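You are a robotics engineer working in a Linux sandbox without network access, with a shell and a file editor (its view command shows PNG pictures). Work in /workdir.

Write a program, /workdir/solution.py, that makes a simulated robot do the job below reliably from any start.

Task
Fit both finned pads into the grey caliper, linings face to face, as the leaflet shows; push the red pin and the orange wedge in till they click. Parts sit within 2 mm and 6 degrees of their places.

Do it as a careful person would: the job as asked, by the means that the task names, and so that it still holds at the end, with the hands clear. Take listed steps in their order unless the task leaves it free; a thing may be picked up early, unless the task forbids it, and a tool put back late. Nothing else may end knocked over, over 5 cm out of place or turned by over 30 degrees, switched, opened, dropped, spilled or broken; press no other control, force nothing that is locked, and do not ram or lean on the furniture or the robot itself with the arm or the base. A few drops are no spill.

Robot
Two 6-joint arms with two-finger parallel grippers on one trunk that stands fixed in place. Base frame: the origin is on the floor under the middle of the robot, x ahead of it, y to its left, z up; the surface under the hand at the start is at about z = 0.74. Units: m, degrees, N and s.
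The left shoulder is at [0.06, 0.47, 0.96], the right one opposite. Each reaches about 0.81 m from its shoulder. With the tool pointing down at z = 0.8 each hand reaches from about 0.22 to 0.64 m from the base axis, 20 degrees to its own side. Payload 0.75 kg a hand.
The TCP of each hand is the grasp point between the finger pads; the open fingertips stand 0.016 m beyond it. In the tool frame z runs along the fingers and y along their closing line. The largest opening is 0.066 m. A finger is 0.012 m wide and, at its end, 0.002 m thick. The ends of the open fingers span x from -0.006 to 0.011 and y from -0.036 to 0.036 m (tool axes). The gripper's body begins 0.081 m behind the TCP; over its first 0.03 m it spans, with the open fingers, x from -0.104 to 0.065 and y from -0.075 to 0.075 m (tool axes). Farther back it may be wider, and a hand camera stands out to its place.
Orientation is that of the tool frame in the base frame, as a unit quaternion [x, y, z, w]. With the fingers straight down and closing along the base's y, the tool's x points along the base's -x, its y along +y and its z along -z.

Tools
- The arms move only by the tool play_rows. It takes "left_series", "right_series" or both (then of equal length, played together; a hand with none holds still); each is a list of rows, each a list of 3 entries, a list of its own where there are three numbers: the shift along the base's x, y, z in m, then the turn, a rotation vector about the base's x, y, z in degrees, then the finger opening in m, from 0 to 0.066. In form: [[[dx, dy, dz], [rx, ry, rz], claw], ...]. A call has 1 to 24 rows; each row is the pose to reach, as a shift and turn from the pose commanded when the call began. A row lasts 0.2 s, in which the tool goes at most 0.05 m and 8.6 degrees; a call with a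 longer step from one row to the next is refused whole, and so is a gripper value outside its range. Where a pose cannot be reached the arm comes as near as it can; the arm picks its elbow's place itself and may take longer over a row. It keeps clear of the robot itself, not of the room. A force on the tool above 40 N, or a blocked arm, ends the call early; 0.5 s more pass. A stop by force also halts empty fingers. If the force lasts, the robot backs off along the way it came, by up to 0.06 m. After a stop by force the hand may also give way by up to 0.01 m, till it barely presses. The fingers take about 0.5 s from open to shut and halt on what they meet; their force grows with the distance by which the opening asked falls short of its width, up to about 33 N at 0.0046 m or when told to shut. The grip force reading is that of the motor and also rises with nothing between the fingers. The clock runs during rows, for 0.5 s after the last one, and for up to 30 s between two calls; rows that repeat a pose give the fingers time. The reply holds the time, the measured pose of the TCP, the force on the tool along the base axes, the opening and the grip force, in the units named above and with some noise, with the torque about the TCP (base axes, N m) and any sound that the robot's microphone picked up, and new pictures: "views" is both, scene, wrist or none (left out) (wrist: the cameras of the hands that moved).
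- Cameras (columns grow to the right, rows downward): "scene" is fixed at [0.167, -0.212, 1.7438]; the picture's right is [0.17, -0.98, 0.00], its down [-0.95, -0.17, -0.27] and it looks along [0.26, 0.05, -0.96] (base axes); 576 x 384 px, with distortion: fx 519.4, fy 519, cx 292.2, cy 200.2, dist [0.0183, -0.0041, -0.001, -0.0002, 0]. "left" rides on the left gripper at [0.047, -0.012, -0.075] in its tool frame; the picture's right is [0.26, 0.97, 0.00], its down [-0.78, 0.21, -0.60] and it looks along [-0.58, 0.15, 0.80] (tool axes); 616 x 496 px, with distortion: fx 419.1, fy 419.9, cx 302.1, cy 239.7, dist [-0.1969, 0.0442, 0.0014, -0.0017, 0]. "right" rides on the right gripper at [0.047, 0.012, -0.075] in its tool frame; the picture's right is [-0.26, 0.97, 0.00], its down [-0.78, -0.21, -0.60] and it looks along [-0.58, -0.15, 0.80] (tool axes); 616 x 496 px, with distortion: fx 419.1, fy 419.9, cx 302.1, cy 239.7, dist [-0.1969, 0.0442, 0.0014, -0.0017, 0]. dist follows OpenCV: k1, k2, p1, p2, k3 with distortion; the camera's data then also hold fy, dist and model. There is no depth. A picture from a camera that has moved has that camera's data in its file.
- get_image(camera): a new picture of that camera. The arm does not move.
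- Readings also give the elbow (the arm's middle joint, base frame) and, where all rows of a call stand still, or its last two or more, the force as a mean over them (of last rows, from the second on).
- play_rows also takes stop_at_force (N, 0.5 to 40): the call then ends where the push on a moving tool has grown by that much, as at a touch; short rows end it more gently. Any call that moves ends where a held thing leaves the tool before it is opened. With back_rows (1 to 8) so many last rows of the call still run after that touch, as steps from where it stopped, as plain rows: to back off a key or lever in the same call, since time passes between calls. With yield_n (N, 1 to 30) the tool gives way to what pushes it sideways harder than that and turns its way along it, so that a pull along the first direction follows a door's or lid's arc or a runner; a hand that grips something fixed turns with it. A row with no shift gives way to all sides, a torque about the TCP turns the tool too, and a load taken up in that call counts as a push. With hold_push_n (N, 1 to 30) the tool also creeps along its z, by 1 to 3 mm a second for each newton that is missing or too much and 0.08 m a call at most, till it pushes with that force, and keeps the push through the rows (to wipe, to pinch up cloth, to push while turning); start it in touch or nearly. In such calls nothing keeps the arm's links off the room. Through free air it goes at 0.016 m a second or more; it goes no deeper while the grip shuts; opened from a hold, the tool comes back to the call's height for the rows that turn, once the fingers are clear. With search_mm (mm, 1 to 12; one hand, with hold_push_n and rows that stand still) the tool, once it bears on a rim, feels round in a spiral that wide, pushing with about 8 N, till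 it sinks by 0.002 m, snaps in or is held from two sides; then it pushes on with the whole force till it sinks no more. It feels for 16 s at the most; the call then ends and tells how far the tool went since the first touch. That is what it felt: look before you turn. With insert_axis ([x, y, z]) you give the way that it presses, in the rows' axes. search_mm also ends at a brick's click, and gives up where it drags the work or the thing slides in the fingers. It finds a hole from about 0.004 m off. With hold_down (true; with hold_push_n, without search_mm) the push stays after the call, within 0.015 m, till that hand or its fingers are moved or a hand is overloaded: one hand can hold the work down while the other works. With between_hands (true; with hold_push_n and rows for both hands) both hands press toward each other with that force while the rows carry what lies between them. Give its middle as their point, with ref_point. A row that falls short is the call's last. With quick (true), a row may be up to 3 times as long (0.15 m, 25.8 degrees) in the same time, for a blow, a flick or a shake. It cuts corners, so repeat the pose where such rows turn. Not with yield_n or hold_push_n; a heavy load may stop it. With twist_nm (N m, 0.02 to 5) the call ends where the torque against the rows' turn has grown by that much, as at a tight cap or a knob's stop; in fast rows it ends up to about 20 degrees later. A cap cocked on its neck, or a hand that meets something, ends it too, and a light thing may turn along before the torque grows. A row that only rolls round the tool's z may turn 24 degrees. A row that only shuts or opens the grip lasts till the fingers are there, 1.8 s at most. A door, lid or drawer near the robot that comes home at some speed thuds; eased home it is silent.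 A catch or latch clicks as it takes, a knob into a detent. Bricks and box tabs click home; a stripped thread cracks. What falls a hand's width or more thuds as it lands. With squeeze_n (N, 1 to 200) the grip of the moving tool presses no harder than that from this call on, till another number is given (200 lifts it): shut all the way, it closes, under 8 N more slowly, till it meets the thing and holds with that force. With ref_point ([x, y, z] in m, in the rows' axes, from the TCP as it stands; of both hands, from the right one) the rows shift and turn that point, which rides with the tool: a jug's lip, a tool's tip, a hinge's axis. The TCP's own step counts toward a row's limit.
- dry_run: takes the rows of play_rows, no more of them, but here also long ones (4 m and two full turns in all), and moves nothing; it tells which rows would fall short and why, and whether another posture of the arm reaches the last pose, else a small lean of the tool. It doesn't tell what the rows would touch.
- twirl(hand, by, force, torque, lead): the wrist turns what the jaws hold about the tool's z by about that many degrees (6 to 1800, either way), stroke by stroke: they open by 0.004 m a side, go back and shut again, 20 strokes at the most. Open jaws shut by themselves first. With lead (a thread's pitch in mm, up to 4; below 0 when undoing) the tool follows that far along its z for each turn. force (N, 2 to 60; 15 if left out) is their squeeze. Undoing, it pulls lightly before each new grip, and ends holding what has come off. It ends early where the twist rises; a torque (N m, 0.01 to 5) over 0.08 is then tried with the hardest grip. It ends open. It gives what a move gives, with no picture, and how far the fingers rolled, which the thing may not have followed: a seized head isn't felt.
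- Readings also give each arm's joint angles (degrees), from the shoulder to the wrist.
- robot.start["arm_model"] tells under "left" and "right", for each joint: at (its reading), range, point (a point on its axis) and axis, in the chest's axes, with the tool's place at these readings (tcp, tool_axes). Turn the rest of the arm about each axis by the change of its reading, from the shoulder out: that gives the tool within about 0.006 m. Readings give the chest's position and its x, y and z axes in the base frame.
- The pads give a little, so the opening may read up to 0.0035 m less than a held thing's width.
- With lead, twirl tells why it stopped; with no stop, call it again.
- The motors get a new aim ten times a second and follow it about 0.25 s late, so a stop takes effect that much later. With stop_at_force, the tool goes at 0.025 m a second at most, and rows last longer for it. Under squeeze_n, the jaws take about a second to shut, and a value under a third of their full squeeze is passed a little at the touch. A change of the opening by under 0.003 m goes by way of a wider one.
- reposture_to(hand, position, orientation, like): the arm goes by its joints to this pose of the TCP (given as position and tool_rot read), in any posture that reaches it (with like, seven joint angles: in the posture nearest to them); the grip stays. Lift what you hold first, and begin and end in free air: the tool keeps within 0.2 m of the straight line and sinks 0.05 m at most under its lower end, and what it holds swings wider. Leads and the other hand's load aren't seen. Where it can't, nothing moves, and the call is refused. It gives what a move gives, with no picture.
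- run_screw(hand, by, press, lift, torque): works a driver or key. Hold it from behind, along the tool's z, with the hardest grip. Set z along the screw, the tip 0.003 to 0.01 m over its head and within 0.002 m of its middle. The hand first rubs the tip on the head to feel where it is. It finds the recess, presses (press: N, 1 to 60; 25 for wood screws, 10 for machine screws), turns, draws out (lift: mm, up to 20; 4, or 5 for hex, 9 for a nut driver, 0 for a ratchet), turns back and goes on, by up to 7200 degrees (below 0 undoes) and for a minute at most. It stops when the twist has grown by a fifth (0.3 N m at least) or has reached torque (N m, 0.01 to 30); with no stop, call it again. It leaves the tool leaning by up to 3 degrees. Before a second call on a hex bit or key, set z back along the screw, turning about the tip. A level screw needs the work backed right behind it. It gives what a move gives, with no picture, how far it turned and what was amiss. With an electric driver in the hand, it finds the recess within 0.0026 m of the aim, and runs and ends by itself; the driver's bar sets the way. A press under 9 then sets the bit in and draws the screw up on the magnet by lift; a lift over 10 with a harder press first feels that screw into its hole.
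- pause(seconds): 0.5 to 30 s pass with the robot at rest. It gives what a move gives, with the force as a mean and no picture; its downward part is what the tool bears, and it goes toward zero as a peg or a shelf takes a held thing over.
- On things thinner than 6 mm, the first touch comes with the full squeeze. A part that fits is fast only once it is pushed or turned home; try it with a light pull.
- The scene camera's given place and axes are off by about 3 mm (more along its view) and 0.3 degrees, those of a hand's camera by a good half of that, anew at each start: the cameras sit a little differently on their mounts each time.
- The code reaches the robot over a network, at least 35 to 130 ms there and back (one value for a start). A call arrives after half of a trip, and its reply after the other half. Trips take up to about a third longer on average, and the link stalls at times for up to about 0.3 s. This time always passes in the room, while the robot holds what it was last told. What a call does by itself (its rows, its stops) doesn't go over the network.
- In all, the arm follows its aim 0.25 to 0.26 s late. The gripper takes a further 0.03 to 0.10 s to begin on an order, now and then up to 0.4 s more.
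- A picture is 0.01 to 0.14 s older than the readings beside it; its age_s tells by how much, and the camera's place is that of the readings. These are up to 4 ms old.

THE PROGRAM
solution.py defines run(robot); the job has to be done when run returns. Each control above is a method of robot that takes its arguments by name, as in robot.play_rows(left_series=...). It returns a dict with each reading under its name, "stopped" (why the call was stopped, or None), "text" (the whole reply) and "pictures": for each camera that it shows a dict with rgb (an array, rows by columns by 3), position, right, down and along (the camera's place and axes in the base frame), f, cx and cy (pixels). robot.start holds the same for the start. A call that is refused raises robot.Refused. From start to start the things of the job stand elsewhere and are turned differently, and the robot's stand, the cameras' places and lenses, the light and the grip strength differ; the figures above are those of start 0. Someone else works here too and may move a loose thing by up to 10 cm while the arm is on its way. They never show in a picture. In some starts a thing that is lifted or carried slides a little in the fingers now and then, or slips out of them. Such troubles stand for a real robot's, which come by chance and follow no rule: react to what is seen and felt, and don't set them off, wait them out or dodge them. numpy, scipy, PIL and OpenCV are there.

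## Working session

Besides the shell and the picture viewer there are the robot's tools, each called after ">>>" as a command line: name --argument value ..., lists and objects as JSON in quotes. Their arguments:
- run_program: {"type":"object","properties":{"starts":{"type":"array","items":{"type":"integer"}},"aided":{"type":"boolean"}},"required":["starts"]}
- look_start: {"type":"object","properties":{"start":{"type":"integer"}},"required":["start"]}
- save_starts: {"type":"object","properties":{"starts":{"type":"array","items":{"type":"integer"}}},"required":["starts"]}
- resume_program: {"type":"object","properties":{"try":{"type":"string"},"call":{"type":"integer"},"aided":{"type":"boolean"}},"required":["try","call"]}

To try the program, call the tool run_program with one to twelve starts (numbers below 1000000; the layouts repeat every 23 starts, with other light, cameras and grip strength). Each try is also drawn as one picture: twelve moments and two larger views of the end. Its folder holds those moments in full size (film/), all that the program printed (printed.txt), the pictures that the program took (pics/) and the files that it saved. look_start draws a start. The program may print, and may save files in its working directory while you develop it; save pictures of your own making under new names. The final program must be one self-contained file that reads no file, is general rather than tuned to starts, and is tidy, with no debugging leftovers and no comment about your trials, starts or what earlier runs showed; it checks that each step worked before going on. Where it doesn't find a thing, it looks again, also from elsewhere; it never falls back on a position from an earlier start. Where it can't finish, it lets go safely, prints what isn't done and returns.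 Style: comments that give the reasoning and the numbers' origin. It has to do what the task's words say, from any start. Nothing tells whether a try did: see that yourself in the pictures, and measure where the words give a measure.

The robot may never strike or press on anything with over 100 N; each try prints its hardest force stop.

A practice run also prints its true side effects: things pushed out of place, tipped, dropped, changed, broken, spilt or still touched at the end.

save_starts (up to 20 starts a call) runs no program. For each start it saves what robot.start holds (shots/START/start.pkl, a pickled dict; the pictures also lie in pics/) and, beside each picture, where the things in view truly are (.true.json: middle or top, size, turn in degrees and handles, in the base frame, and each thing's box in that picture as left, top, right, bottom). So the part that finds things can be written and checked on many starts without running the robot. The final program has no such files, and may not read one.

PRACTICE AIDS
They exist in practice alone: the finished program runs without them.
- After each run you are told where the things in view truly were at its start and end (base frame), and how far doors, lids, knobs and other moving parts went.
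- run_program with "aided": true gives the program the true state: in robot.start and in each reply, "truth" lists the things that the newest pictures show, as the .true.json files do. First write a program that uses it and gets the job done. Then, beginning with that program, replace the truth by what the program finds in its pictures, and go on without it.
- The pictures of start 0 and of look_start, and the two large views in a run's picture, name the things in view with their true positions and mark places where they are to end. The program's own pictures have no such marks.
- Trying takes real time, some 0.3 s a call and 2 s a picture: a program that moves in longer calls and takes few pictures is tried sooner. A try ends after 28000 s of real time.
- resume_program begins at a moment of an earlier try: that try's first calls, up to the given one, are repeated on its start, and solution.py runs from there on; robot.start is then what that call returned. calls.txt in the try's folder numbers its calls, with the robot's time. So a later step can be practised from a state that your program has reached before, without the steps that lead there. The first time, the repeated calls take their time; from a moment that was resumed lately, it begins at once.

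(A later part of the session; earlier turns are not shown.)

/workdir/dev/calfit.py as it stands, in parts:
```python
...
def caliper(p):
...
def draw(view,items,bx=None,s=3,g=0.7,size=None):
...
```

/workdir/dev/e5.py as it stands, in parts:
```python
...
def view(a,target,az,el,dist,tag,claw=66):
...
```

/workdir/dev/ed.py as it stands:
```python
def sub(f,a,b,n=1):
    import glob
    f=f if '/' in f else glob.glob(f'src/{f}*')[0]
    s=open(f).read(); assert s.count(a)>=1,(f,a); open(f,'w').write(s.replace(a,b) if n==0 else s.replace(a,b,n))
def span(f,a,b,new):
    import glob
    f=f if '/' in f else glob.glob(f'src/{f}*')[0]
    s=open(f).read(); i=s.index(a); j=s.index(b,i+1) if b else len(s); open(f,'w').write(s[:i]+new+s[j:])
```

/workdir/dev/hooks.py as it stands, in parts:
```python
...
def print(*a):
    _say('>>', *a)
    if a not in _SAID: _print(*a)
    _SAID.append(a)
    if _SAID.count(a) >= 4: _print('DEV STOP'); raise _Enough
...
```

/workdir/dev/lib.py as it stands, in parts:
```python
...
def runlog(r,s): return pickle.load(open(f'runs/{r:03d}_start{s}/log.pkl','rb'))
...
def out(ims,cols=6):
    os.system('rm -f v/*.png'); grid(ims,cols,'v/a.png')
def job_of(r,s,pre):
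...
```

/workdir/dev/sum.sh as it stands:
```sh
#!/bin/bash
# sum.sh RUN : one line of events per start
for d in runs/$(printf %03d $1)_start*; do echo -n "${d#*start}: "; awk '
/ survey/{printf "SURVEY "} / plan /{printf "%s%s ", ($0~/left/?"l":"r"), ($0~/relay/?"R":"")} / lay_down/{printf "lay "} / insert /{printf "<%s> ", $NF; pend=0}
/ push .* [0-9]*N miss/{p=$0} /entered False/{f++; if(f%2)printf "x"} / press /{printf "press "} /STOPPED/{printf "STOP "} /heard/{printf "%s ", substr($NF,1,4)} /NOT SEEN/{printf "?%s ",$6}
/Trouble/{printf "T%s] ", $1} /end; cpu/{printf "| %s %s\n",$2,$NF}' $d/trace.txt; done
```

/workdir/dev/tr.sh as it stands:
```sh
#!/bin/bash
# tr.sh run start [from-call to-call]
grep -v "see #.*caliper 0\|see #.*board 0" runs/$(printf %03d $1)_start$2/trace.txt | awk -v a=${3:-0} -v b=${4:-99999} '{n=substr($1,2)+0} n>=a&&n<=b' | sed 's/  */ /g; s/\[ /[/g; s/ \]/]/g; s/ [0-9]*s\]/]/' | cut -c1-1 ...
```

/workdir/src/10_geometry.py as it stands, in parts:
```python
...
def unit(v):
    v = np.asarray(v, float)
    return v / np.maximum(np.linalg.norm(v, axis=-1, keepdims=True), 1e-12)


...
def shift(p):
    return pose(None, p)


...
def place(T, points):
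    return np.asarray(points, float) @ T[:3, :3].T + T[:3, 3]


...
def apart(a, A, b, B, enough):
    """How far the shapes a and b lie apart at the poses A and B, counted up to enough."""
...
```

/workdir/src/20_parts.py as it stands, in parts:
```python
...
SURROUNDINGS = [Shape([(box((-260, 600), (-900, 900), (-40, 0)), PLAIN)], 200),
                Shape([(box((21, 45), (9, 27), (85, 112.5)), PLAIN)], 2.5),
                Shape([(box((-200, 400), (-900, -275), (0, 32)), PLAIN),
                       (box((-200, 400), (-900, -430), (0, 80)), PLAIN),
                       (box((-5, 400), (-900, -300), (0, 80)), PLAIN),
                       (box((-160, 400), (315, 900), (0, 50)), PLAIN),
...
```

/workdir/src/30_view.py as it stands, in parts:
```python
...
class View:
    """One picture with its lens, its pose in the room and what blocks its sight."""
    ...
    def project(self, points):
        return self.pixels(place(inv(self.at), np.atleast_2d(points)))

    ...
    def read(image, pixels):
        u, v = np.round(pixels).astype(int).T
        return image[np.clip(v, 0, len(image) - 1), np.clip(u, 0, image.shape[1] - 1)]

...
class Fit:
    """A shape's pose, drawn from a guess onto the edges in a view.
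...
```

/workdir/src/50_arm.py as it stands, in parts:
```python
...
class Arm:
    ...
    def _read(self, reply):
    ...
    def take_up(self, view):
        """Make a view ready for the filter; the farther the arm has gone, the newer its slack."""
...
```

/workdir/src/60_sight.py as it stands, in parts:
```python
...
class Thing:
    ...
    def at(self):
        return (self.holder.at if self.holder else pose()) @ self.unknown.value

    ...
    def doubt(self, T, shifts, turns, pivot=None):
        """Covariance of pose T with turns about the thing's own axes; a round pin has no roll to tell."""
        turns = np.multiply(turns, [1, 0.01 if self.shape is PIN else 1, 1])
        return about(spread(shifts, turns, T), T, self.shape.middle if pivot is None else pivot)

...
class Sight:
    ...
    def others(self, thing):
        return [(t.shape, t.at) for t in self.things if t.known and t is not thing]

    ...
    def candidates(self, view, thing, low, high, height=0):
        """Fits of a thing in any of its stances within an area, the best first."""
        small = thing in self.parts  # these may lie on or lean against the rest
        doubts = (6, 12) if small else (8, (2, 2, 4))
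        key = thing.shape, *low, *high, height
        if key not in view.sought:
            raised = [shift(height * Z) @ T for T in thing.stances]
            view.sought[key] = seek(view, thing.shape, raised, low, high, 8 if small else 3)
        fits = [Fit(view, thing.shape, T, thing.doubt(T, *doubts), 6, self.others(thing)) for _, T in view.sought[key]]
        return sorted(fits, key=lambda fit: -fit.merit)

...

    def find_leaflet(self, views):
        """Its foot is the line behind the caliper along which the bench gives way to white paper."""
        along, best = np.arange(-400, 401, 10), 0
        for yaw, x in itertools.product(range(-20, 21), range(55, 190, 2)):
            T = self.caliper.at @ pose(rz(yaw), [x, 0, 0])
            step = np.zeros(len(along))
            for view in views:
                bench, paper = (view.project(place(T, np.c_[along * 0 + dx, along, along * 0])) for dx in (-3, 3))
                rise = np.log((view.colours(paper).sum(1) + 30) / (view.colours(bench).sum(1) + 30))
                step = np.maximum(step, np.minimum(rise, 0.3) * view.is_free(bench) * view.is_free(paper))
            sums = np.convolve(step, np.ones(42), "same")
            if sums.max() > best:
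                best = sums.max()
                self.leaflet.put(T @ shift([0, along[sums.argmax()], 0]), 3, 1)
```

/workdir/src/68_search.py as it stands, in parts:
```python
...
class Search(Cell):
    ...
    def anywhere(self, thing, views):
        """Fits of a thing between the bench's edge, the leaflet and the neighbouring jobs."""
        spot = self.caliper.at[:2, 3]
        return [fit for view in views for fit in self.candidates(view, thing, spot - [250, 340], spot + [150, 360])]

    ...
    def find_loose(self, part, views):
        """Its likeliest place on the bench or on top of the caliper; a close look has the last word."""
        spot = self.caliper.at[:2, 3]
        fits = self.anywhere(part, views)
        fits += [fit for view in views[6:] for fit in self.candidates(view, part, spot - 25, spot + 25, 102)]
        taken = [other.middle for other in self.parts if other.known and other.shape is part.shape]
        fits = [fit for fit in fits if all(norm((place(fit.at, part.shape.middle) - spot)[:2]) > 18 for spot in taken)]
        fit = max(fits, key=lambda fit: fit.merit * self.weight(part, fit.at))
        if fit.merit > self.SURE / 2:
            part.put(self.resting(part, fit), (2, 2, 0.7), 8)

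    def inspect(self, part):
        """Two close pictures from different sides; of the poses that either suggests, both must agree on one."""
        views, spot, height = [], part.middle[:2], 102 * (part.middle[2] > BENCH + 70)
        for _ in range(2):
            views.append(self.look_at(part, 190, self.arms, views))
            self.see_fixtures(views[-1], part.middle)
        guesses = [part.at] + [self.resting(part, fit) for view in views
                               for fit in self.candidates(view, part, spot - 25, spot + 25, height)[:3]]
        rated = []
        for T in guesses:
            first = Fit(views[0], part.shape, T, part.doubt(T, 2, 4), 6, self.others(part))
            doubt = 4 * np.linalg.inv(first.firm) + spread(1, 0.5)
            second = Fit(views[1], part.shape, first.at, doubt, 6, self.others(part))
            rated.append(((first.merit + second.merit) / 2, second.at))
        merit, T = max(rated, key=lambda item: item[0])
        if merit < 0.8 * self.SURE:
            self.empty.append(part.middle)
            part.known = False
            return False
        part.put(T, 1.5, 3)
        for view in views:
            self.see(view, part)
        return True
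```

>>> run_program --starts '[161,164,166,170,173,176,179,182]' --aided true

```text
start 161: the program ran to its end; ended at 1150 s after 379 calls; force stops 0; side effects: none; picture: runs/031_start161/film.png
truly, at the start (base frame, m): finned pad middle [0.412, -0.123, 0.743], turned -56.0 degrees; finned pad middle [0.401, -0.014, 0.749], turned 179.0 degrees; pad pin middle [0.407, -0.224, 0.766], turned -5.0 degrees; transport wedge middle [0.471, -0.252, 0.779], turned -109.0 degrees; address label middle [0.54, -0.44, 0.815], turned -90.0 degrees; chain box middle [0.375, -0.38, 0.754], turned -2.0 degrees; pad board middle [0.342, -0.01, 0.752], turned -91.0 degrees; cleat box middle [0.36, -0.46, 0.753], turned 3.0 degrees; pin board middle [0.439, -0.239, 0.754], turned -109.0 degrees; label feeder middle [0.566, -0.44, 0.777], turned -90.0 degrees; sealant bottle middle [0.335, -0.535, 0.777], turned -90.0 degrees; rim tape roll middle [0.42, -0.535, 0.753], turned -90.0 degrees; bar end stopper middle [0.4, 0.292, 0.768], turned -90.0 degrees; shipping carton left bottom flap middle [0.378, -0.685, 0.748], turned to 0.0 degrees (shut 90.0, open 0.0); shipping carton left wall middle [0.465, -0.685, 0.748], turned to 2.0 degrees (shut 90.0, open 0.0)
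truly, at the end (base frame, m): finned pad middle [0.585, -0.12, 0.756], turned 173.0 degrees; finned pad middle [0.5, -0.077, 0.834], turned -90.0 degrees; pad pin middle [0.407, -0.224, 0.766], turned -5.0 degrees; transport wedge middle [0.471, -0.252, 0.779], turned -109.0 degrees; pad board middle [0.342, -0.01, 0.752], turned -91.0 degrees; chain box middle [0.375, -0.38, 0.754], turned -2.0 degrees; pin board middle [0.439, -0.239, 0.754], turned -109.0 degrees; cleat box middle [0.36, -0.46, 0.753], turned 3.0 degrees; sealant bottle middle [0.335, -0.535, 0.777], turned -90.0 degrees; bar end stopper middle [0.4, 0.292, 0.768], turned -90.0 degrees; address label middle [0.54, -0.44, 0.815], turned -90.0 degrees; rim tape roll middle [0.42, -0.535, 0.753], turned -90.0 degrees; lock collar middle [0.4, 0.353, 0.772], turned 2.0 degrees; label feeder middle [0.566, -0.44, 0.777], turned -90.0 degrees; brake leaflet middle [0.689, -0.052, 0.873], turned -95.0 degrees; right grip rest middle [0.4, 0.41, 0.756], turned -90.0 degrees
truly, parts that move: shipping carton left bottom flap turns from 90 (shut) to 0 (open) degrees: 0 at the start, 0 to 0 on the way, 0 at the end; shipping carton left wall turns from 90 (shut) to 0 (open) degrees: 2 at the start, 2 to 2 on the way, 2 at the end
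TEST drop first pad [296.  69. 826.]
Trouble: TEST: it left the tool 76.
Trouble: the left hand does not hold the pad.
Trouble: the pad is no longer where it was.
TEST drop second pad [ 497. -131.  951.]
Trouble: TEST: it left the tool 234.
Trouble: the right hand does not hold the pad.
Trouble: the second pad is not to be found.
DEV STOP

start 164: the program ran to its end; ended at 670 s after 261 calls; force stops 0; side effects: none; picture: runs/031_start164/film.png
truly, at the start (base frame, m): finned pad middle [0.382, 0.002, 0.743], turned -125.0 degrees; finned pad middle [0.423, 0.094, 0.743], turned 121.0 degrees; pad pin middle [0.332, -0.153, 0.766], turned -2.0 degrees; transport wedge middle [0.398, -0.177, 0.779], turned -106.0 degrees; pad board middle [0.361, 0.08, 0.752], turned -70.0 degrees; bar end stopper middle [0.35, 0.292, 0.768], turned -90.0 degrees; lock collar middle [0.35, 0.353, 0.772], turned 2.0 degrees; pin board middle [0.364, -0.166, 0.754], turned -106.0 degrees; brake leaflet middle [0.645, 0.013, 0.873], turned -98.0 degrees; right grip rest middle [0.35, 0.41, 0.756], turned -90.0 degrees; chain box middle [0.325, -0.38, 0.754], turned -2.0 degrees; flanged grip middle [0.35, 0.447, 0.772], turned -3.0 degrees; address label middle [0.49, -0.44, 0.815], turned -90.0 degrees; cleat box middle [0.31, -0.46, 0.753], turned 3.0 degrees
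truly, at the end (base frame, m): finned pad middle [0.45, -0.077, 0.834], turned -90.0 degrees; finned pad middle [0.45, -0.063, 0.834], turned 90.0 degrees; pad pin middle [0.45, -0.077, 0.836], turned 44.0 degrees; transport wedge middle [0.45, -0.07, 0.847], turned -90.0 degrees; lock collar middle [0.35, 0.353, 0.772], turned 2.0 degrees; bar end stopper middle [0.35, 0.292, 0.768], turned -90.0 degrees; chain box middle [0.325, -0.38, 0.754], turned -2.0 degrees; flanged grip middle [0.35, 0.447, 0.772], turned -3.0 degrees; right grip rest middle [0.35, 0.41, 0.756], turned -90.0 degrees; cleat box middle [0.31, -0.46, 0.753], turned 3.0 degrees; address label middle [0.49, -0.44, 0.815], turned -90.0 degrees; sealant bottle middle [0.285, -0.535, 0.777], turned -90.0 degrees; pin board middle [0.363, -0.166, 0.754], turned -106.0 degrees; rim tape roll middle [0.37, -0.535, 0.753], turned -90.0 degrees; label feeder middle [0.516, -0.44, 0.777], turned -90.0 degrees; pad board middle [0.361, 0.082, 0.752], turned -70.0 degrees
truly, parts that move: shipping carton left bottom flap turns from 90 (shut) to 0 (open) degrees: 0 at the start, 0 to 0 on the way, 0 at the end
TEST moved pin board [-20. -26.]
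Trouble: the wedge is no longer where it was.
Both pads, the pin and the wedge are fitted.

start 166: the program ran to its end; ended at 748 s after 312 calls; force stops 0; side effects: none; picture: runs/031_start166/film.png
truly, at the start (base frame, m): finned pad middle [0.328, 0.058, 0.743], turned 118.0 degrees; finned pad middle [0.509, 0.05, 0.743], turned -51.0 degrees; pad pin middle [0.367, -0.245, 0.766], turned 4.0 degrees; transport wedge middle [0.435, -0.262, 0.779], turned -100.0 degrees; pad board middle [0.4, 0.065, 0.752], turned -90.0 degrees; bar end stopper middle [0.35, 0.292, 0.768], turned -90.0 degrees; pin board middle [0.401, -0.255, 0.754], turned -100.0 degrees; chain box middle [0.325, -0.38, 0.754], turned -2.0 degrees; lock collar middle [0.35, 0.353, 0.772], turned 2.0 degrees; address label middle [0.49, -0.44, 0.815], turned -90.0 degrees; brake leaflet middle [0.651, -0.076, 0.873], turned -96.0 degrees
truly, at the end (base frame, m): finned pad middle [0.45, -0.077, 0.834], turned -90.0 degrees; finned pad middle [0.45, -0.063, 0.834], turned 90.0 degrees; pad pin middle [0.45, -0.078, 0.836], turned 1.0 degrees; transport wedge middle [0.45, -0.07, 0.847], turned 90.0 degrees; lock collar middle [0.35, 0.353, 0.772], turned 2.0 degrees; bar end stopper middle [0.35, 0.292, 0.768], turned -90.0 degrees; chain box middle [0.325, -0.38, 0.754], turned -2.0 degrees; flanged grip middle [0.35, 0.447, 0.772], turned -3.0 degrees; right grip rest middle [0.35, 0.41, 0.756], turned -90.0 degrees; cleat box middle [0.31, -0.46, 0.753], turned 3.0 degrees; address label middle [0.49, -0.44, 0.815], turned -90.0 degrees; pin board middle [0.401, -0.254, 0.754], turned -99.0 degrees; sealant bottle middle [0.285, -0.535, 0.777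], turned -90.0 degrees; rim tape roll middle [0.37, -0.535, 0.753], turned -90.0 degrees; label feeder middle [0.516, -0.44, 0.777], turned -90.0 degrees; pad board middle [0.4, 0.065, 0.752], turned -90.0 degrees
truly, parts that move: shipping carton left bottom flap turns from 90 (shut) to 0 (open) degrees: 0 at the start, 0 to 0 on the way, 0 at the end; shipping carton left wall turns from 90 (shut) to 0 (open) degrees: 2 at the start, 2 to 2 on the way, 2 at the end; shipping carton left top flap turns from 90 (shut) to 0 (open) degrees: 0 at the start, 0 to 0 on the way, 0 at the end
TEST moved pin board [-96.   6.]
Trouble: the wedge is no longer where it was.
Both pads, the pin and the wedge are fitted.

start 170: the program ran to its end; ended at 1900 s after 662 calls; force stops 0; side effects: none; picture: runs/031_start170/film.png
truly, at the start (base frame, m): finned pad middle [0.304, 0.25, 0.75], turned -53.0 degrees; finned pad middle [0.433, 0.015, 0.743], turned -64.0 degrees; pad pin middle [0.339, -0.063, 0.766], turned -10.0 degrees; transport wedge middle [0.401, -0.095, 0.779], turned -114.0 degrees; pin board middle [0.369, -0.08, 0.754], turned -114.0 degrees; chain box middle [0.325, -0.23, 0.754], turned -2.0 degrees; pad board middle [0.336, 0.206, 0.752], turned -125.0 degrees; address label middle [0.49, -0.29, 0.815], turned -90.0 degrees; cleat box middle [0.31, -0.31, 0.753], turned 3.0 degrees; bar end stopper middle [0.35, 0.442, 0.768], turned -90.0 degrees; label feeder middle [0.516, -0.29, 0.777], turned -90.0 degrees; sealant bottle middle [0.285, -0.385, 0.777], turned -90.0 degrees; rim tape roll middle [0.37, -0.385, 0.753], turned -90.0 degrees; lock collar middle [0.35, 0.503, 0.772], turned 2.0 degrees; brake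 leaflet middle [0.675, 0.024, 0.873], turned -91.0 degrees; right grip rest middle [0.35, 0.56, 0.756], turned -90.0 degrees
truly, at the end (base frame, m): finned pad middle [0.45, 0.073, 0.834], turned -90.0 degrees; finned pad middle [0.45, 0.087, 0.834], turned 90.0 degrees; pad pin middle [0.45, 0.073, 0.836], turned -180.0 degrees; transport wedge middle [0.544, 0.051, 0.742], turned 38.0 degrees; sealant bottle middle [0.285, -0.385, 0.777], turned -90.0 degrees; cleat box middle [0.31, -0.31, 0.753], turned 3.0 degrees; rim tape roll middle [0.37, -0.385, 0.753], turned -90.0 degrees; address label middle [0.49, -0.29, 0.815], turned -90.0 degrees; chain box middle [0.325, -0.23, 0.754], turned -2.0 degrees; pad board middle [0.336, 0.205, 0.752], turned -125.0 degrees; label feeder middle [0.516, -0.29, 0.777], turned -90.0 degrees; shipping carton left bottom flap middle [0.328, -0.535, 0.748], turned to 0.0 degrees (shut 90.0, open 0.0); right grip rest middle [0.35, 0.56, 0.756], turned -90.0 degrees; shipping carton left wall middle [0.415, -0.535, 0.748], turned to 2.0 degrees (shut 90.0, open 0.0); shipping carton front bottom flap middle [0.324, -0.565, 0.742], turned to 0.0 degrees (shut 90.0, open 0.0); flanged grip middle [0.35, 0.597, 0.772], turned -3.0 degrees
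truly, parts that move: shipping carton left bottom flap turns from 90 (shut) to 0 (open) degrees: 0 at the start, 0 to 0 on the way, 0 at the end; shipping carton left wall turns from 90 (shut) to 0 (open) degrees: 2 at the start, 2 to 2 on the way, 2 at the end; shipping carton front bottom flap turns from 90 (shut) to 0 (open) degrees: 0 at the start, 0 to 0 on the way, 0 at the end; shipping carton left top flap turns from 90 (shut) to 0 (open) degrees: 0 at the start, 0 to 0 on the way, 0 at the end
TEST drop first pad [453.  87. 911.]
Trouble: TEST: it left the tool 55.
Trouble: the left hand does not hold the pad.
TEST drop pin [386. -36. 830.]
Trouble: TEST: it left the tool 222.
Trouble: the right hand does not hold the pin.
TEST drop wedge [451.  42. 940.]
Trouble: TEST: it left the tool 350.
Trouble: the right hand does not hold the wedge.
Trouble: no hand can take the wedge as it lies.
Not fitted: wedge.

start 173: the program ran to its end; ended at 1444 s after 481 calls; force stops 0; side effects: none; picture: runs/031_start173/film.png
truly, at the start (base frame, m): finned pad middle [0.335, 0.207, 0.749], turned -22.0 degrees; finned pad middle [0.466, 0.156, 0.743], turned -96.0 degrees; pad pin middle [0.31, -0.186, 0.766], turned 38.0 degrees; transport wedge middle [0.376, -0.161, 0.779], turned -66.0 degrees; pad board middle [0.38, 0.155, 0.752], turned -88.0 degrees; bar end stopper middle [0.35, 0.342, 0.768], turned -90.0 degrees; pin board middle [0.343, -0.175, 0.754], turned -66.0 degrees; lock collar middle [0.35, 0.404, 0.772], turned 2.0 degrees; brake leaflet middle [0.649, 0.085, 0.873], turned -84.0 degrees; chain box middle [0.325, -0.33, 0.754], turned -2.0 degrees; address label middle [0.49, -0.39, 0.815], turned -90.0 degrees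; right grip rest middle [0.35, 0.46, 0.756], turned -90.0 degrees; cleat box middle [0.31, -0.41, 0.753], turned 3.0 degrees; flanged grip middle [0.35, 0.497, 0.772], turned -3.0 degrees; label feeder middle [0.516, -0.39, 0.777], turned -90.0 degrees; sealant bottle middle [0.285, -0.485, 0.777], turned -90.0 degrees
truly, at the end (base frame, m): finned pad middle [0.45, -0.013, 0.834], turned 90.0 degrees; finned pad middle [0.45, -0.027, 0.834], turned -90.0 degrees; pad pin middle [0.329, -0.179, 0.755], turned -136.0 degrees; transport wedge middle [0.376, -0.161, 0.779], turned -66.0 degrees; pad board middle [0.379, 0.155, 0.752], turned -88.0 degrees; pin board middle [0.343, -0.174, 0.754], turned -66.0 degrees; chain box middle [0.325, -0.33, 0.754], turned -2.0 degrees; brake leaflet middle [0.649, 0.085, 0.873], turned -84.0 degrees; cleat box middle [0.31, -0.41, 0.753], turned 3.0 degrees; bar end stopper middle [0.35, 0.342, 0.768], turned -90.0 degrees; address label middle [0.49, -0.39, 0.815], turned -90.0 degrees; sealant bottle middle [0.285, -0.485, 0.777], turned -90.0 degrees; rim tape roll middle [0.37, -0.485, 0.753], turned -90.0 degrees; label feeder middle [0.516, -0.39, 0.777], turned -90.0 degrees; lock collar middle [0.35, 0.404, 0.772], turned 2.0 degrees; shipping carton left bottom flap middle [0.328, -0.635, 0.748], turned to 0.0 degrees (shut 90.0, open 0.0)
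truly, parts that move: shipping carton left bottom flap turns from 90 (shut) to 0 (open) degrees: 0 at the start, 0 to 0 on the way, 0 at the end; shipping carton front bottom flap turns from 90 (shut) to 0 (open) degrees: 0 at the start, 0 to 0 on the way, 0 at the end; shipping carton left wall turns from 90 (shut) to 0 (open) degrees: 2 at the start, 2 to 2 on the way, 2 at the end
TEST moved pad [ 17. -27.]
Trouble: the pad is no longer where it was.
TEST drop first pad [444.  32. 905.]
Trouble: TEST: it left the tool 89.
Trouble: the left hand does not hold the pad.
TEST moved pad [-33. -15.]
TEST drop second pad [392.  -0. 893.]
Trouble: TEST: it left the tool 236.
Trouble: the right hand does not hold the pad.
TEST drop pin [ 369. -198.  854.]
Trouble: TEST: it left the tool 347.
Trouble: the right hand does not hold the pin.
Trouble: the pin is not to be found.
DEV STOP

start 176: the program ran to its end; ended at 1055 s after 409 calls; force stops 0; side effects: none; picture: runs/031_start176/film.png
truly, at the start (base frame, m): finned pad middle [0.351, 0.014, 0.743], turned 43.0 degrees; finned pad middle [0.289, -0.149, 0.743], turned -174.0 degrees; pad pin middle [0.371, -0.125, 0.766], turned 12.0 degrees; transport wedge middle [0.441, -0.132, 0.779], turned -92.0 degrees; pad board middle [0.4, 0.115, 0.752], turned -90.0 degrees; pin board middle [0.406, -0.13, 0.754], turned -92.0 degrees; brake leaflet middle [0.627, 0.036, 0.873], turned -87.0 degrees; address label middle [0.49, -0.39, 0.815], turned -90.0 degrees; chain box middle [0.325, -0.33, 0.754], turned -2.0 degrees; bar end stopper middle [0.35, 0.342, 0.768], turned -90.0 degrees; cleat box middle [0.31, -0.41, 0.753], turned 3.0 degrees; label feeder middle [0.516, -0.39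, 0.777], turned -90.0 degrees; sealant bottle middle [0.285, -0.485, 0.777], turned -90.0 degrees; rim tape roll middle [0.37, -0.485, 0.753], turned -90.0 degrees; lock collar middle [0.35, 0.403, 0.772], turned 2.0 degrees
truly, at the end (base frame, m): finned pad middle [0.45, -0.027, 0.834], turned -90.0 degrees; finned pad middle [0.45, -0.013, 0.834], turned 90.0 degrees; pad pin middle [0.45, -0.027, 0.837], turned -1.0 degrees; transport wedge middle [0.45, -0.02, 0.847], turned 91.0 degrees; bar end stopper middle [0.35, 0.342, 0.768], turned -90.0 degrees; lock collar middle [0.35, 0.403, 0.772], turned 2.0 degrees; chain box middle [0.325, -0.33, 0.754], turned -2.0 degrees; cleat box middle [0.31, -0.41, 0.753], turned 3.0 degrees; address label middle [0.49, -0.39, 0.815], turned -90.0 degrees; sealant bottle middle [0.285, -0.485, 0.777], turned -90.0 degrees; flanged grip middle [0.35, 0.497, 0.772], turned -3.0 degrees; right grip rest middle [0.35, 0.46, 0.756], turned -90.0 degrees; rim tape roll middle [0.37, -0.485, 0.753], turned -90.0 degrees; label feeder middle [0.516, -0.39, 0.777], turned -90.0 degrees; pin board middle [0.406, -0.131, 0.754], turned -92.0 degrees; pad board middle [0.4, 0.115, 0.752], turned -90.0 degrees
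truly, parts that move: shipping carton left bottom flap turns from 90 (shut) to 0 (open) degrees: 0 at the start, 0 to 0 on the way, 0 at the end; shipping carton left wall turns from 90 (shut) to 0 (open) degrees: 2 at the start, 2 to 2 on the way, 2 at the end; shipping carton front bottom flap turns from 90 (shut) to 0 (open) degrees: 0 at the start, 0 to 0 on the way, 0 at the end
TEST drop pin [ 396. -116.  866.]
Trouble: TEST: it left the tool 184.
Trouble: the right hand does not hold the pin.
Trouble: the pin is not to be found.
TEST drop wedge [444. -70. 942.]
Trouble: TEST: it left the tool 326.
Trouble: the right hand does not hold the wedge.
Both pads, the pin and the wedge are fitted.

start 179: the program ran to its end; ended at 1420 s after 541 calls; force stops 0; side effects: none; picture: runs/031_start179/film.png
truly, at the start (base frame, m): finned pad middle [0.332, -0.14, 0.743], turned -167.0 degrees; finned pad middle [0.388, -0.024, 0.75], turned 137.0 degrees; pad pin middle [0.335, -0.299, 0.766], turned 27.0 degrees; transport wedge middle [0.404, -0.287, 0.779], turned -77.0 degrees; pad board middle [0.354, 0.034, 0.752], turned -82.0 degrees; pin board middle [0.37, -0.294, 0.754], turned -77.0 degrees; chain box middle [0.325, -0.43, 0.754], turned -2.0 degrees; address label middle [0.49, -0.49, 0.815], turned -90.0 degrees; bar end stopper middle [0.35, 0.242, 0.768], turned -90.0 degrees; cleat box middle [0.31, -0.51, 0.753], turned 3.0 degrees; label feeder middle [0.516, -0.49, 0.777], turned -90.0 degrees; lock collar middle [0.35, 0.303, 0.772], turned 2.0 degrees; sealant bottle middle [0.285, -0.585, 0.777], turned -90.0 degrees; brake leaflet middle [0.631, -0.182, 0.873], turned -101.0 degrees; rim tape roll middle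 [0.37, -0.585, 0.753], turned -90.0 degrees; right grip rest middle [0.35, 0.36, 0.756], turned -90.0 degrees
truly, at the end (base frame, m): finned pad middle [0.45, -0.113, 0.834], turned 90.0 degrees; finned pad middle [0.45, -0.127, 0.834], turned -90.0 degrees; pad pin middle [0.45, -0.127, 0.837], turned -1.0 degrees; transport wedge middle [0.45, -0.12, 0.847], turned 90.0 degrees; lock collar middle [0.35, 0.303, 0.772], turned 2.0 degrees; flanged grip middle [0.35, 0.397, 0.772], turned -3.0 degrees; bar end stopper middle [0.35, 0.242, 0.768], turned -90.0 degrees; right grip rest middle [0.35, 0.36, 0.756], turned -90.0 degrees; chain box middle [0.325, -0.43, 0.754], turned -2.0 degrees; pin board middle [0.37, -0.294, 0.754], turned -77.0 degrees; address label middle [0.49, -0.49, 0.815], turned -90.0 degrees; cleat box middle [0.31, -0.51, 0.753], turned 3.0 degrees; sealant bottle middle [0.285, -0.585, 0.777], turned -90.0 degrees; label feeder middle [0.516, -0.49, 0.777], turned -90.0 degrees; rim tape roll middle [0.37, -0.585, 0.753], turned -90.0 degrees; brake leaflet middle [0.631, -0.182, 0.873], turned -101.0 degrees
truly, parts that move: shipping carton left bottom flap turns from 90 (shut) to 0 (open) degrees: 0 at the start, 0 to 0 on the way, 0 at the end; shipping carton left wall turns from 90 (shut) to 0 (open) degrees: 2 at the start, 2 to 2 on the way, 2 at the end
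TEST drop first pad [ 354. -108.  872.]
Trouble: TEST: it left the tool 79.
Trouble: the left hand does not hold the pad.
TEST moved pad [-47.  26.]
Trouble: no hand can take the pad as it lies.
Trouble: the second pad is not to be found.
TEST drop second pad [302. -70. 831.]
Trouble: TEST: it left the tool 317.
TEST drop wedge [ 419. -203.  919.]
Trouble: TEST: it left the tool 446.
Trouble: the right hand does not hold the wedge.
Both pads, the pin and the wedge are fitted.

start 182: the program ran to its end; ended at 1264 s after 471 calls; force stops 0; side effects: none; picture: runs/031_start182/film.png
truly, at the start (base frame, m): finned pad middle [0.36, 0.047, 0.743], turned 156.0 degrees; finned pad middle [0.528, -0.077, 0.743], turned -85.0 degrees; pad pin middle [0.312, -0.055, 0.766], turned -15.0 degrees; transport wedge middle [0.371, -0.093, 0.779], turned -119.0 degrees; chain box middle [0.325, -0.23, 0.754], turned -2.0 degrees; address label middle [0.49, -0.29, 0.815], turned -90.0 degrees; pad board middle [0.4, 0.215, 0.752], turned -90.0 degrees; pin board middle [0.341, -0.075, 0.754], turned -119.0 degrees; cleat box middle [0.31, -0.31, 0.753], turned 3.0 degrees; sealant bottle middle [0.285, -0.385, 0.777], turned -90.0 degrees; label feeder middle [0.516, -0.29, 0.777], turned -90.0 degrees; rim tape roll middle [0.37, -0.385, 0.753], turned -90.0 degrees; bar end stopper middle [0.35, 0.442, 0.768], turned -90.0 degrees
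truly, at the end (base frame, m): finned pad middle [0.45, 0.073, 0.834], turned -90.0 degrees; finned pad middle [0.45, 0.087, 0.834], turned 90.0 degrees; pad pin middle [0.45, 0.073, 0.837], turned 0.0 degrees; transport wedge middle [0.45, 0.08, 0.847], turned 90.0 degrees; sealant bottle middle [0.285, -0.385, 0.777], turned -90.0 degrees; cleat box middle [0.31, -0.31, 0.753], turned 3.0 degrees; bar end stopper middle [0.35, 0.442, 0.768], turned -90.0 degrees; rim tape roll middle [0.37, -0.385, 0.753], turned -90.0 degrees; address label middle [0.49, -0.29, 0.815], turned -90.0 degrees; chain box middle [0.325, -0.23, 0.754], turned -2.0 degrees; lock collar middle [0.35, 0.504, 0.772], turned 2.0 degrees; pad board middle [0.4, 0.215, 0.752], turned -90.0 degrees; label feeder middle [0.516, -0.29, 0.777], turned -90.0 degrees; shipping carton left bottom flap middle [0.328, -0.535, 0.748], turned to 0.0 degrees (shut 90.0, open 0.0); right grip rest middle [0.35, 0.56, 0.756], turned -90.0 degrees; shipping carton left wall middle [0.415, -0.535, 0.748], turned to 2.0 degrees (shut 90.0, open 0.0)
truly, parts that move: shipping carton left bottom flap turns from 90 (shut) to 0 (open) degrees: 0 at the start, 0 to 0 on the way, 0 at the end; shipping carton left wall turns from 90 (shut) to 0 (open) degrees: 2 at the start, 2 to 2 on the way, 2 at the end; shipping carton front bottom flap turns from 90 (shut) to 0 (open) degrees: 0 at the start, 0 to 0 on the way, 0 at the end; shipping carton left top flap turns from 90 (shut) to 0 (open) degrees: 0 at the start, 0 to 0 on the way, 0 at the end; shipping carton front top flap turns from 90 (shut) to 0 (open) degrees: 0 at the start, 0 to 0 on the way, 0 at the end
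TEST drop first pad [321.  86. 857.]
Trouble: TEST: it left the tool 52.
Trouble: the left hand does not hold the pad.
TEST moved pad [-39. -27.]
Trouble: the pad is no longer where it was.
TEST drop second pad [522. -65. 818.]
Trouble: TEST: it left the tool 170.
Trouble: the right hand does not hold the pad.
TEST moved pin board [-31.  65.]
Trouble: the pin is no longer where it was.
TEST drop pin [408. -11. 863.]
Trouble: TEST: it left the tool 291.
Trouble: the right hand does not hold the pin.
TEST drop wedge [440.  32. 936.]
Trouble: TEST: it left the tool 398.
Trouble: the left hand does not hold the wedge.
Both pads, the pin and the wedge are fitted.
```

```bash
cd /workdir && bash dev/sum.sh 31; bash dev/tr.sh 31 173 | grep -v "push\|caliper\|board" | cut -c1-140 | tail -32; cat dev/big.py; sed -n 80,140p dev/hooks.py
```

```text
161: SURVEY rR lay l <pad> T[76] T[77] SURVEY lR ?pad T[115] SURVEY lR lay r <pad> r <pad> thud T[234] T[235] SURVEY T[267] SURVEY T[311] SURVEY T[345] SURVEY T[379] | 1150s] 685s
164: SURVEY l <pad> lR lay r <pad> r <pin> snap r r ?pin ?wedge T[190] SURVEY r <wedge> snap | 670s] 260s
166: SURVEY l <pad> xxxlR lay r <pad> xr <pin> ?caliper snap r r ?pin ?wedge T[228] SURVEY r <wedge> xsnap | 748s] 258s
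170: SURVEY l <pad> T[55] xT[56] SURVEY rR lay r <pad> r <pad> r <pin> T[222] T[223] SURVEY ?pin ?pin ?pin rR lay r <pin> ?caliper press snap r <wedge> T[350] T[351] SURVEY ?wedge T[647] T[653] T[659] | 1900s] 755s
173: SURVEY l l ?pad T[42] SURVEY l <pad> thud T[89] T[90] SURVEY l <pad> lR lR ?pad T[173] SURVEY lR lay r <pad> thud T[236] T[237] SURVEY lR lay r <pad> r <pin> T[347] T[348] SURVEY ?pin T[382] SURVEY ?pin T[416] SURVEY ?pin T[447] SURVEY ?pin T[481] | 1444s] 833s
176: SURVEY rR lay l <pad> r <pad> xxr <pin> thud T[184] T[185] SURVEY ?pin ?pin ?pin T[217] SURVEY ?pin ?pin ?pin r <pin> press snap r <wedge> thud T[326] T[327] SURVEY ?wedge r x<wedge> snap | 1054s] 467s
179: SURVEY rR lay l <pad> T[79] T[80] SURVEY rR lay SURVEY l <pad> xxxxrR T[255] T[259] SURVEY rR lay l <pad> T[317] T[318] SURVEY l <pad> r <pin> snap r <wedge> thud T[446] T[447] SURVEY rR lay r <wedge> snap | 1420s] 597s
182: SURVEY l <pad> thud T[52] T[53] SURVEY l <pad> r r ?pad T[130] SURVEY r <pad> T[170] T[171] SURVEY r <pad> r r ?pin ?pin T[250] SURVEY r <pin> thud T[291] T[292] SURVEY ?pin ?pin ?pin r <pin> press snap l <wedge> thud T[398] T[399] SURVEY ?wedge r <wedge> snap | 1264s] 665s
[347] >> Trouble: TEST: it left the tool 347.
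[348] >> Trouble: the right hand does not hold the pin.
[348] measure pin pin
[354] survey
[376] see #167 l wedge 0.48 n223 [0.9 -0.5 0. 3. 1.2 1.1]
[376] see #168 r pin NOT SEEN 
[376] see #169 r pin 0.67 n154 [19.5 5. -0.1 0.1 0. 18.]
[376] inspect pin
[382] >> Trouble: the pin is not to be found.
[382] measure pin pin
[387] survey
[410] see #180 l wedge 0.48 n223 [0.8 -0.4 -0.1 3. 1.4 0.9]
[410] see #181 r pin NOT SEEN 
[410] see #182 r pin 0.61 n147 [19.8 4.6 -0.1 -0.9 -0.4 17.7]
[410] inspect pin
[416] >> Trouble: the pin is not to be found.
[416] measure pin pin
[421] survey
[443] see #191 l wedge 0.49 n226 [1.2 -0.7 0.1 2.9 1.4 1.1]
[443] see #192 r pin NOT SEEN 
[443] see #193 r pin 0.53 n153 [17. 7.7 -0.2 -0.7 -0.3 18.4]
[443] inspect pin
[447] >> Trouble: the pin is not to be found.
[447] measure pin pin
[452] survey
[475] see #204 l wedge 0.49 n223 [0.6 -0.4 0. 3.3 1.2 1.3]
[475] see #205 r pin NOT SEEN 
[475] see #206 r pin 0.65 n150 [19.7 4.8 -0.1 0.2 0. 17.8]
[475] inspect pin
[481] >> Trouble: the pin is not to be found.
[481] peak 443 MB
[481] end; cpu 833s
from lib import *
ims=[]; M=int(os.environ.get('M',15)); S=int(os.environ.get('S',400))
for a in sys.argv[1:]:
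    r,s,ns=a.split(':')
    for i in ns.split(','):
        e=runlog(int(r),int(s))['sees'][int(i)]; v,o=view_of(int(r),int(s),e)
        px=v.project(place(e['at'],SHAPES[e['thing']].corners)); bx=np.r_[np.maximum(px.min(0)-M,0),np.minimum(px.max(0)+M,[616,496])].astype(int)
        me=(SHAPES[e['thing']],e['at'])
        im=draw(v,[(*me,o)]+([(*o[0],[me]+o[1:])] if os.environ.get('C') else []),bx,size=(S,S),g=.55); cv2.putText(im,f'{s}:{i}',(2,14),0,.5,(255,255,0)); ims.append(im)
out(ims,1600//S)
def _offset2(self, part, seat):
    r = _offset(self, part, seat); T = inv(self.caliper.at) @ part.at
    if not part.known or part.shape is not seat.shape or norm(T[:3, 3] - seat.point) > 70 or self.offset(part, seat)[2] > 90: return r
    _say('  entered', r, 'nose', (place(T, seat.nose) - seat.point - seat.nose).round(1), 'tail', (place(T, seat.tail * np.abs(seat.way)) - seat.point - seat.tail * np.abs(seat.way)).round(1))
    if _TR[-1] in _TR[-6:-1]: _TR.pop()
    return r
Job.entered = _offset2
_glide = Arm.glide
def _glide2(self, T, pace=6, force=None):
    a = self.at
    try: _glide(self, T, pace, force)
    except Stopped: _say('  STOPPED'); raise
    finally:
      if force is not None: _say('  push', gap(T, a)[:3].round(1), '%.0fN' % norm(force), 'miss', gap(self.at, T)[:3].round(1), 'F', _R[0].last[self.name + '_wrist_force'], 'w %.1f' % self.width, 'q2 %.0f' % self.q[2])
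Arm.glide = _glide2
_look = Cell.look_at
def _look2(self, thing, *a, **k):
    v = _look(self, thing, *a, **k)
    if k.get('side') is not None: _say('  view from', v.arm.name[0], (v.at[:3, 3] - thing.middle).round(), 'q', v.q.round())
    return v
Cell.look_at = _look2
_plan = Job.plan
def _plan2(self, parts, seat):
    _EXTRA.setdefault('worlds', []).append(dict(pre=_state(self), seat=self.seats.index(seat), parts=[self.things.index(p) for p in parts], at=[t.at if t.known else None for t in self.things], arms=[[u.value for u in a.unknowns] for a in self.arms]))
    t0 = _time.process_time(); r = _plan(self, parts, seat)
    if not r: _say('NO PLAN'); return r
    g = r[2]
    _say('plan', seat.name, r[0].middle.round(), r[1].name, 'w%.0f lean %.0f skew %.0f' % (g.width, angle(g.tool[:3, 2], -Z), 90 - angle(g.tool[:3, 2], X)), 'relay' if r[3] is not None else '', '%.0fs' % (_time.process_time() - t0)); return r
Job.plan = _plan2
_run = run
def run(robot):
    _R[0] = r = _Robot(robot); t0 = _time.process_time()
    try: _run(r)
    except _Enough: pass
    finally:
        import resource; _say('peak %d MB' % (resource.getrusage(0).ru_maxrss >> 10)); _say('end; cpu %.0fs' % (_time.process_time() - t0))
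        if getattr(robot, 'offline', False) is not True:
            _pk.dump(dict(log=r.log, ims=[cv2.imencode('.jpg', i)[1] for i in _IMS], moves=_MOVES, sees=_SEES, extra=_EXTRA), open('log.pkl', 'wb'))
            open('trace.txt', 'w').write('\n'.join(_TR) + '\n')
```

View /workdir/runs/031_start173/film.png

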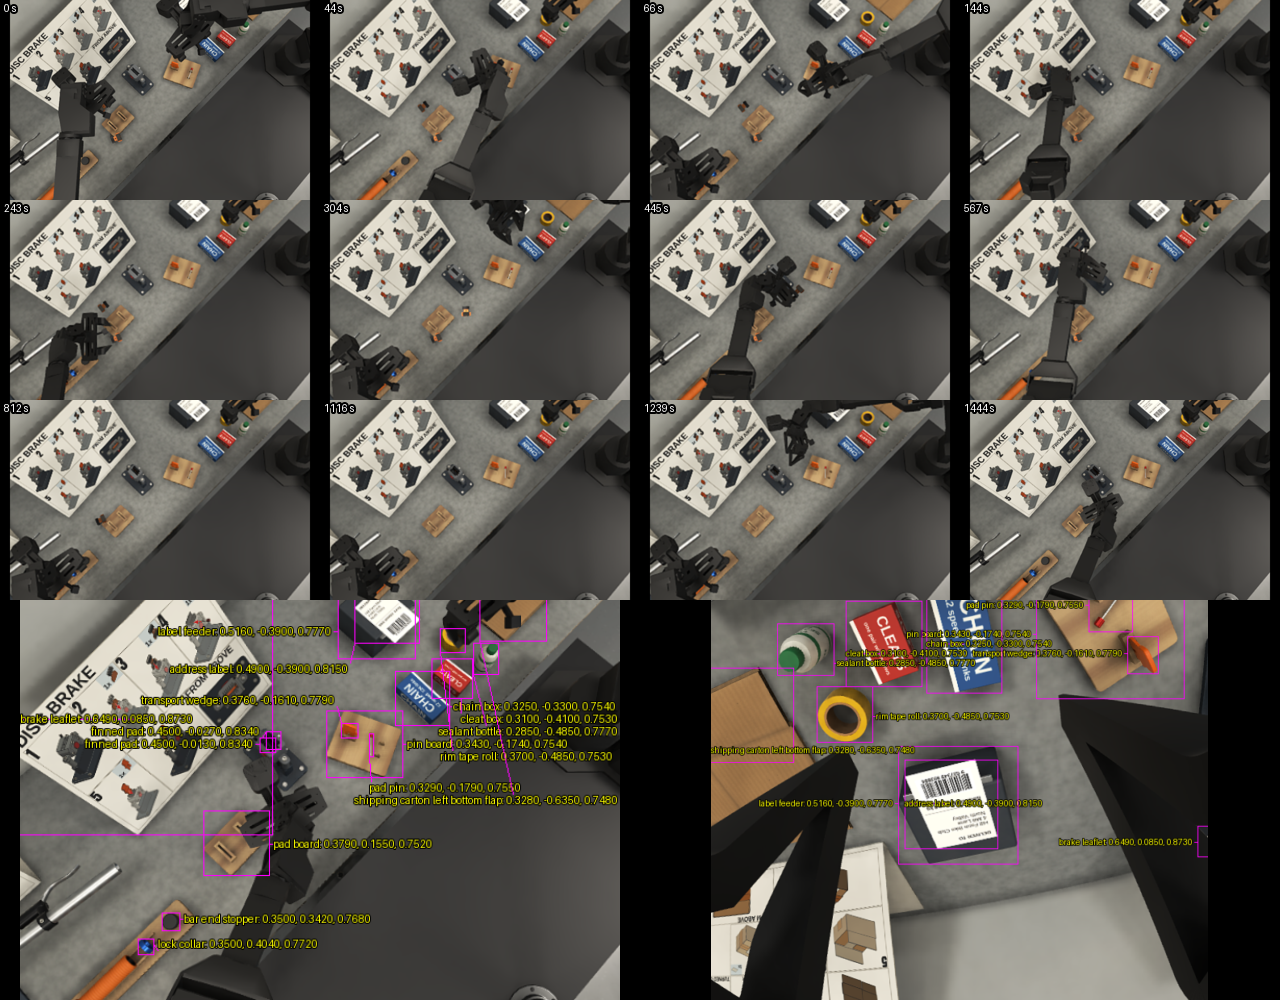

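```bash
cd /workdir && cp -r src keep/src031 && python3 - <<'EOF'
exec(open('dev/ed.py').read())
span('60','''        fits = [Fit(view, thing.shape, T, thing.doubt(T, *doubts), 6''','''    def find_leaflet''','''        guesses = [T for _, T in view.sought[key]]
        if small:
            on_top = [self.resting(thing, T, view, 30) for T in guesses]
            guesses += [T for T, below in zip(on_top, guesses) if T[2, 3] > below[2, 3] + 4]
        fits = [Fit(view, thing.shape, T, thing.doubt(T, *doubts), 6, self.others(thing)) for T in guesses]
        return sorted(fits, key=lambda fit: -fit.merit)

    def resting(self, thing, T, view, reach=8):
        """Depth is what a picture tells worst: slide a pose along the line of sight till it lies on something."""
        sight = unit(place(T, thing.shape.middle) - view.at[:3, 3])
        grounds = [(SURROUNDINGS[0], self.caliper.at)] + self.others(thing)
        depth = -reach
        for _ in range(reach):
            depth += min(apart(thing.shape, shift(depth * sight) @ T, *ground, 3) for ground in grounds)
        return shift(np.clip(depth, -reach, reach) * sight) @ T

''')
sub('68','self.resting(part, fit), (2','self.resting(part, fit.at, fit.view), (2')
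sub('68','self.resting(part, fit) for','self.resting(part, fit.at, view) for')
EOF
cat dev/ed.py; sed -n 95,125p src/60_sight.py
cat > dev/resurvey.py <<'EOF'
# RUN:START:n0:n1:thing -> best candidates of the loose search in the pictures of calls n0..n1
from lib import *
def views_of(j,r,s,n0,n1):
    V=[]
    for n in range(n0,n1+1):
        d=runlog(r,s)['log'][n][2]
        for name,p in d['pictures'].items():
            a=j.arms[name=='left']; a._read(d); a.other._read(d); p=dict(p); p['rgb']=cv2.imdecode(p['rgb'],1)
            v=View(p); v.arm,v.q,v.width,v.screens,v.n=a,a.q,a.width,a.other.bodies,n; V.append(a.take_up(v))
    return V
if __name__=='__main__':
  ims=[]
  for a in sys.argv[1:]:
    r,s,n0,n1,k=map(int,a.split(':')); L=runlog(r,s); e=[e for e in L['sees'] if e['n']<=n1][-1]; e=[e for e in L['extra']['travels'] if e['n']>=n1][0]
    j=job_of(r,s,e['pre']); t=j.things[k]; t.known=False; t.holder=None; V=views_of(j,r,s,n0,n1); t0=time.time()
    fits=sorted(j.anywhere(t,V),key=lambda f:-f.merit)[:6]
    print(a,t.name,len(V),'%.0fs'%(time.time()-t0),[(round(f.merit,2),f.view.n,*place(f.at,t.shape.middle).round().astype(int).tolist()) for f in fits])
    for f in fits[:4]:
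        px=f.view.project(place(f.at,t.shape.corners)); bx=np.r_[np.maximum(px.min(0)-30,0),np.minimum(px.max(0)+30,[616,496])].astype(int)
        ims.append(draw(f.view,[(t.shape,f.at,j.others(t))],bx,size=(260,260),g=.55))
  out(ims,4)
EOF
for s in 161 176 179; do bash dev/tr.sh 31 $s | grep  "survey\|inspect\|Trouble" | cut -c1-70 | tr '\n' ' '; echo; done
```

```text
def sub(f,a,b,n=1):
    import glob
    f=f if '/' in f else glob.glob(f'src/{f}*')[0]
    s=open(f).read(); assert s.count(a)>=1,(f,a); open(f,'w').write(s.replace(a,b) if n==0 else s.replace(a,b,n))
def span(f,a,b,new):
    import glob
    f=f if '/' in f else glob.glob(f'src/{f}*')[0]
    s=open(f).read(); i=s.index(a); j=s.index(b,i+1) if b else len(s); open(f,'w').write(s[:i]+new+s[j:])
            if all(fit.score < 1.4 * self.SURE for fit in fits):
                fits += fits_near(view, thing.shape, expected, width ** 2 * doubt, self.others(thing), starts)
        fit = max(fits, key=worth, default=None)
        if not (fit and worth(fit)):
            return None
        self.belief.learn(apparent, unknowns, fit, floor(thing.blur))
        view.at = arm.camera(view.q)
        return fit

    def candidates(self, view, thing, low, high, height=0):
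        """Fits of a thing in any of its stances within an area, the best first."""
        small = thing in self.parts  # these may lie on or lean against the rest
        doubts = (6, 12) if small else (8, (2, 2, 4))
        key = thing.shape, *low, *high, height
        if key not in view.sought:
            raised = [shift(height * Z) @ T for T in thing.stances]
            view.sought[key] = seek(view, thing.shape, raised, low, high, 8 if small else 3)
        guesses = [T for _, T in view.sought[key]]
        if small:
            on_top = [self.resting(thing, T, view, 30) for T in guesses]
            guesses += [T for T, below in zip(on_top, guesses) if T[2, 3] > below[2, 3] + 4]
        fits = [Fit(view, thing.shape, T, thing.doubt(T, *doubts), 6, self.others(thing)) for T in guesses]
        return sorted(fits, key=lambda fit: -fit.merit)

    def resting(self, thing, T, view, reach=8):
        """Depth is what a picture tells worst: slide a pose along the line of sight till it lies on something."""
        sight = unit(place(T, thing.shape.middle) - view.at[:3, 3])
        grounds = [(SURROUNDINGS[0], self.caliper.at)] + self.others(thing)
        depth = -reach
        for _ in range(reach):
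            depth += min(apart(thing.shape, shift(depth * sight) @ T, *ground, 3) for ground in grounds)
[2] survey [30] inspect pad [34] inspect pad [55] inspect pad [59] inspect pad [76] >> Trouble: TEST: it left the tool 76. [77] >> Trouble: the left hand does not hold the pad. [82] survey [104] inspect pad [108] inspect pad [115] >> Trouble: the pad is no longer where it was. [121] survey [144] inspect pad [148] inspect pad [169] inspect pad [175] inspect pad [216] inspect pad [234] >> Trouble: TEST: it left the tool 234. [235] >> Trouble: the right hand does not hold the pad. [240] survey [263] inspect pad [267] >> Trouble: the second pad is not to be found. [272] survey [296] inspect pad [306] inspect pad [311] >> Trouble: the second pad is not to be found. [317] survey [340] inspect pad [345] >> Trouble: the second pad is not to be found. [350] survey [374] inspect pad [379] >> Trouble: the second pad is not to be found. 
[2] survey [30] inspect pad [37] inspect pad [57] inspect pad [61] inspect pad [104] inspect pad [167] inspect pin [184] >> Trouble: TEST: it left the tool 184. [185] >> Trouble: the right hand does not hold the pin. [191] survey [213] inspect pin [217] >> Trouble: the pin is not to be found. [222] survey [245] inspect pin [310] inspect wedge [326] >> Trouble: TEST: it left the tool 326. [327] >> Trouble: the right hand does not hold the wedge. [332] survey [354] inspect wedge 
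[2] survey [28] inspect pad [34] inspect pad [55] inspect pad [60] inspect pad [79] >> Trouble: TEST: it left the tool 79. [80] >> Trouble: the left hand does not hold the pad. [85] survey [107] inspect pad [112] inspect pad [136] survey [159] inspect pad [164] inspect pad [251] inspect pad [255] >> Trouble: no hand can take the pad as it lies. [255] inspect pad [259] >> Trouble: the second pad is not to be found. [259] survey [281] inspect pad [301] inspect pad [317] >> Trouble: TEST: it left the tool 317. [318] >> Trouble: the left hand does not hold the pad. [324] survey [347] inspect pad [385] inspect pin [430] inspect wedge [446] >> Trouble: TEST: it left the tool 446. [447] >> Trouble: the right hand does not hold the wedge. [451] survey [474] inspect wedge [493] inspect wedge 
```

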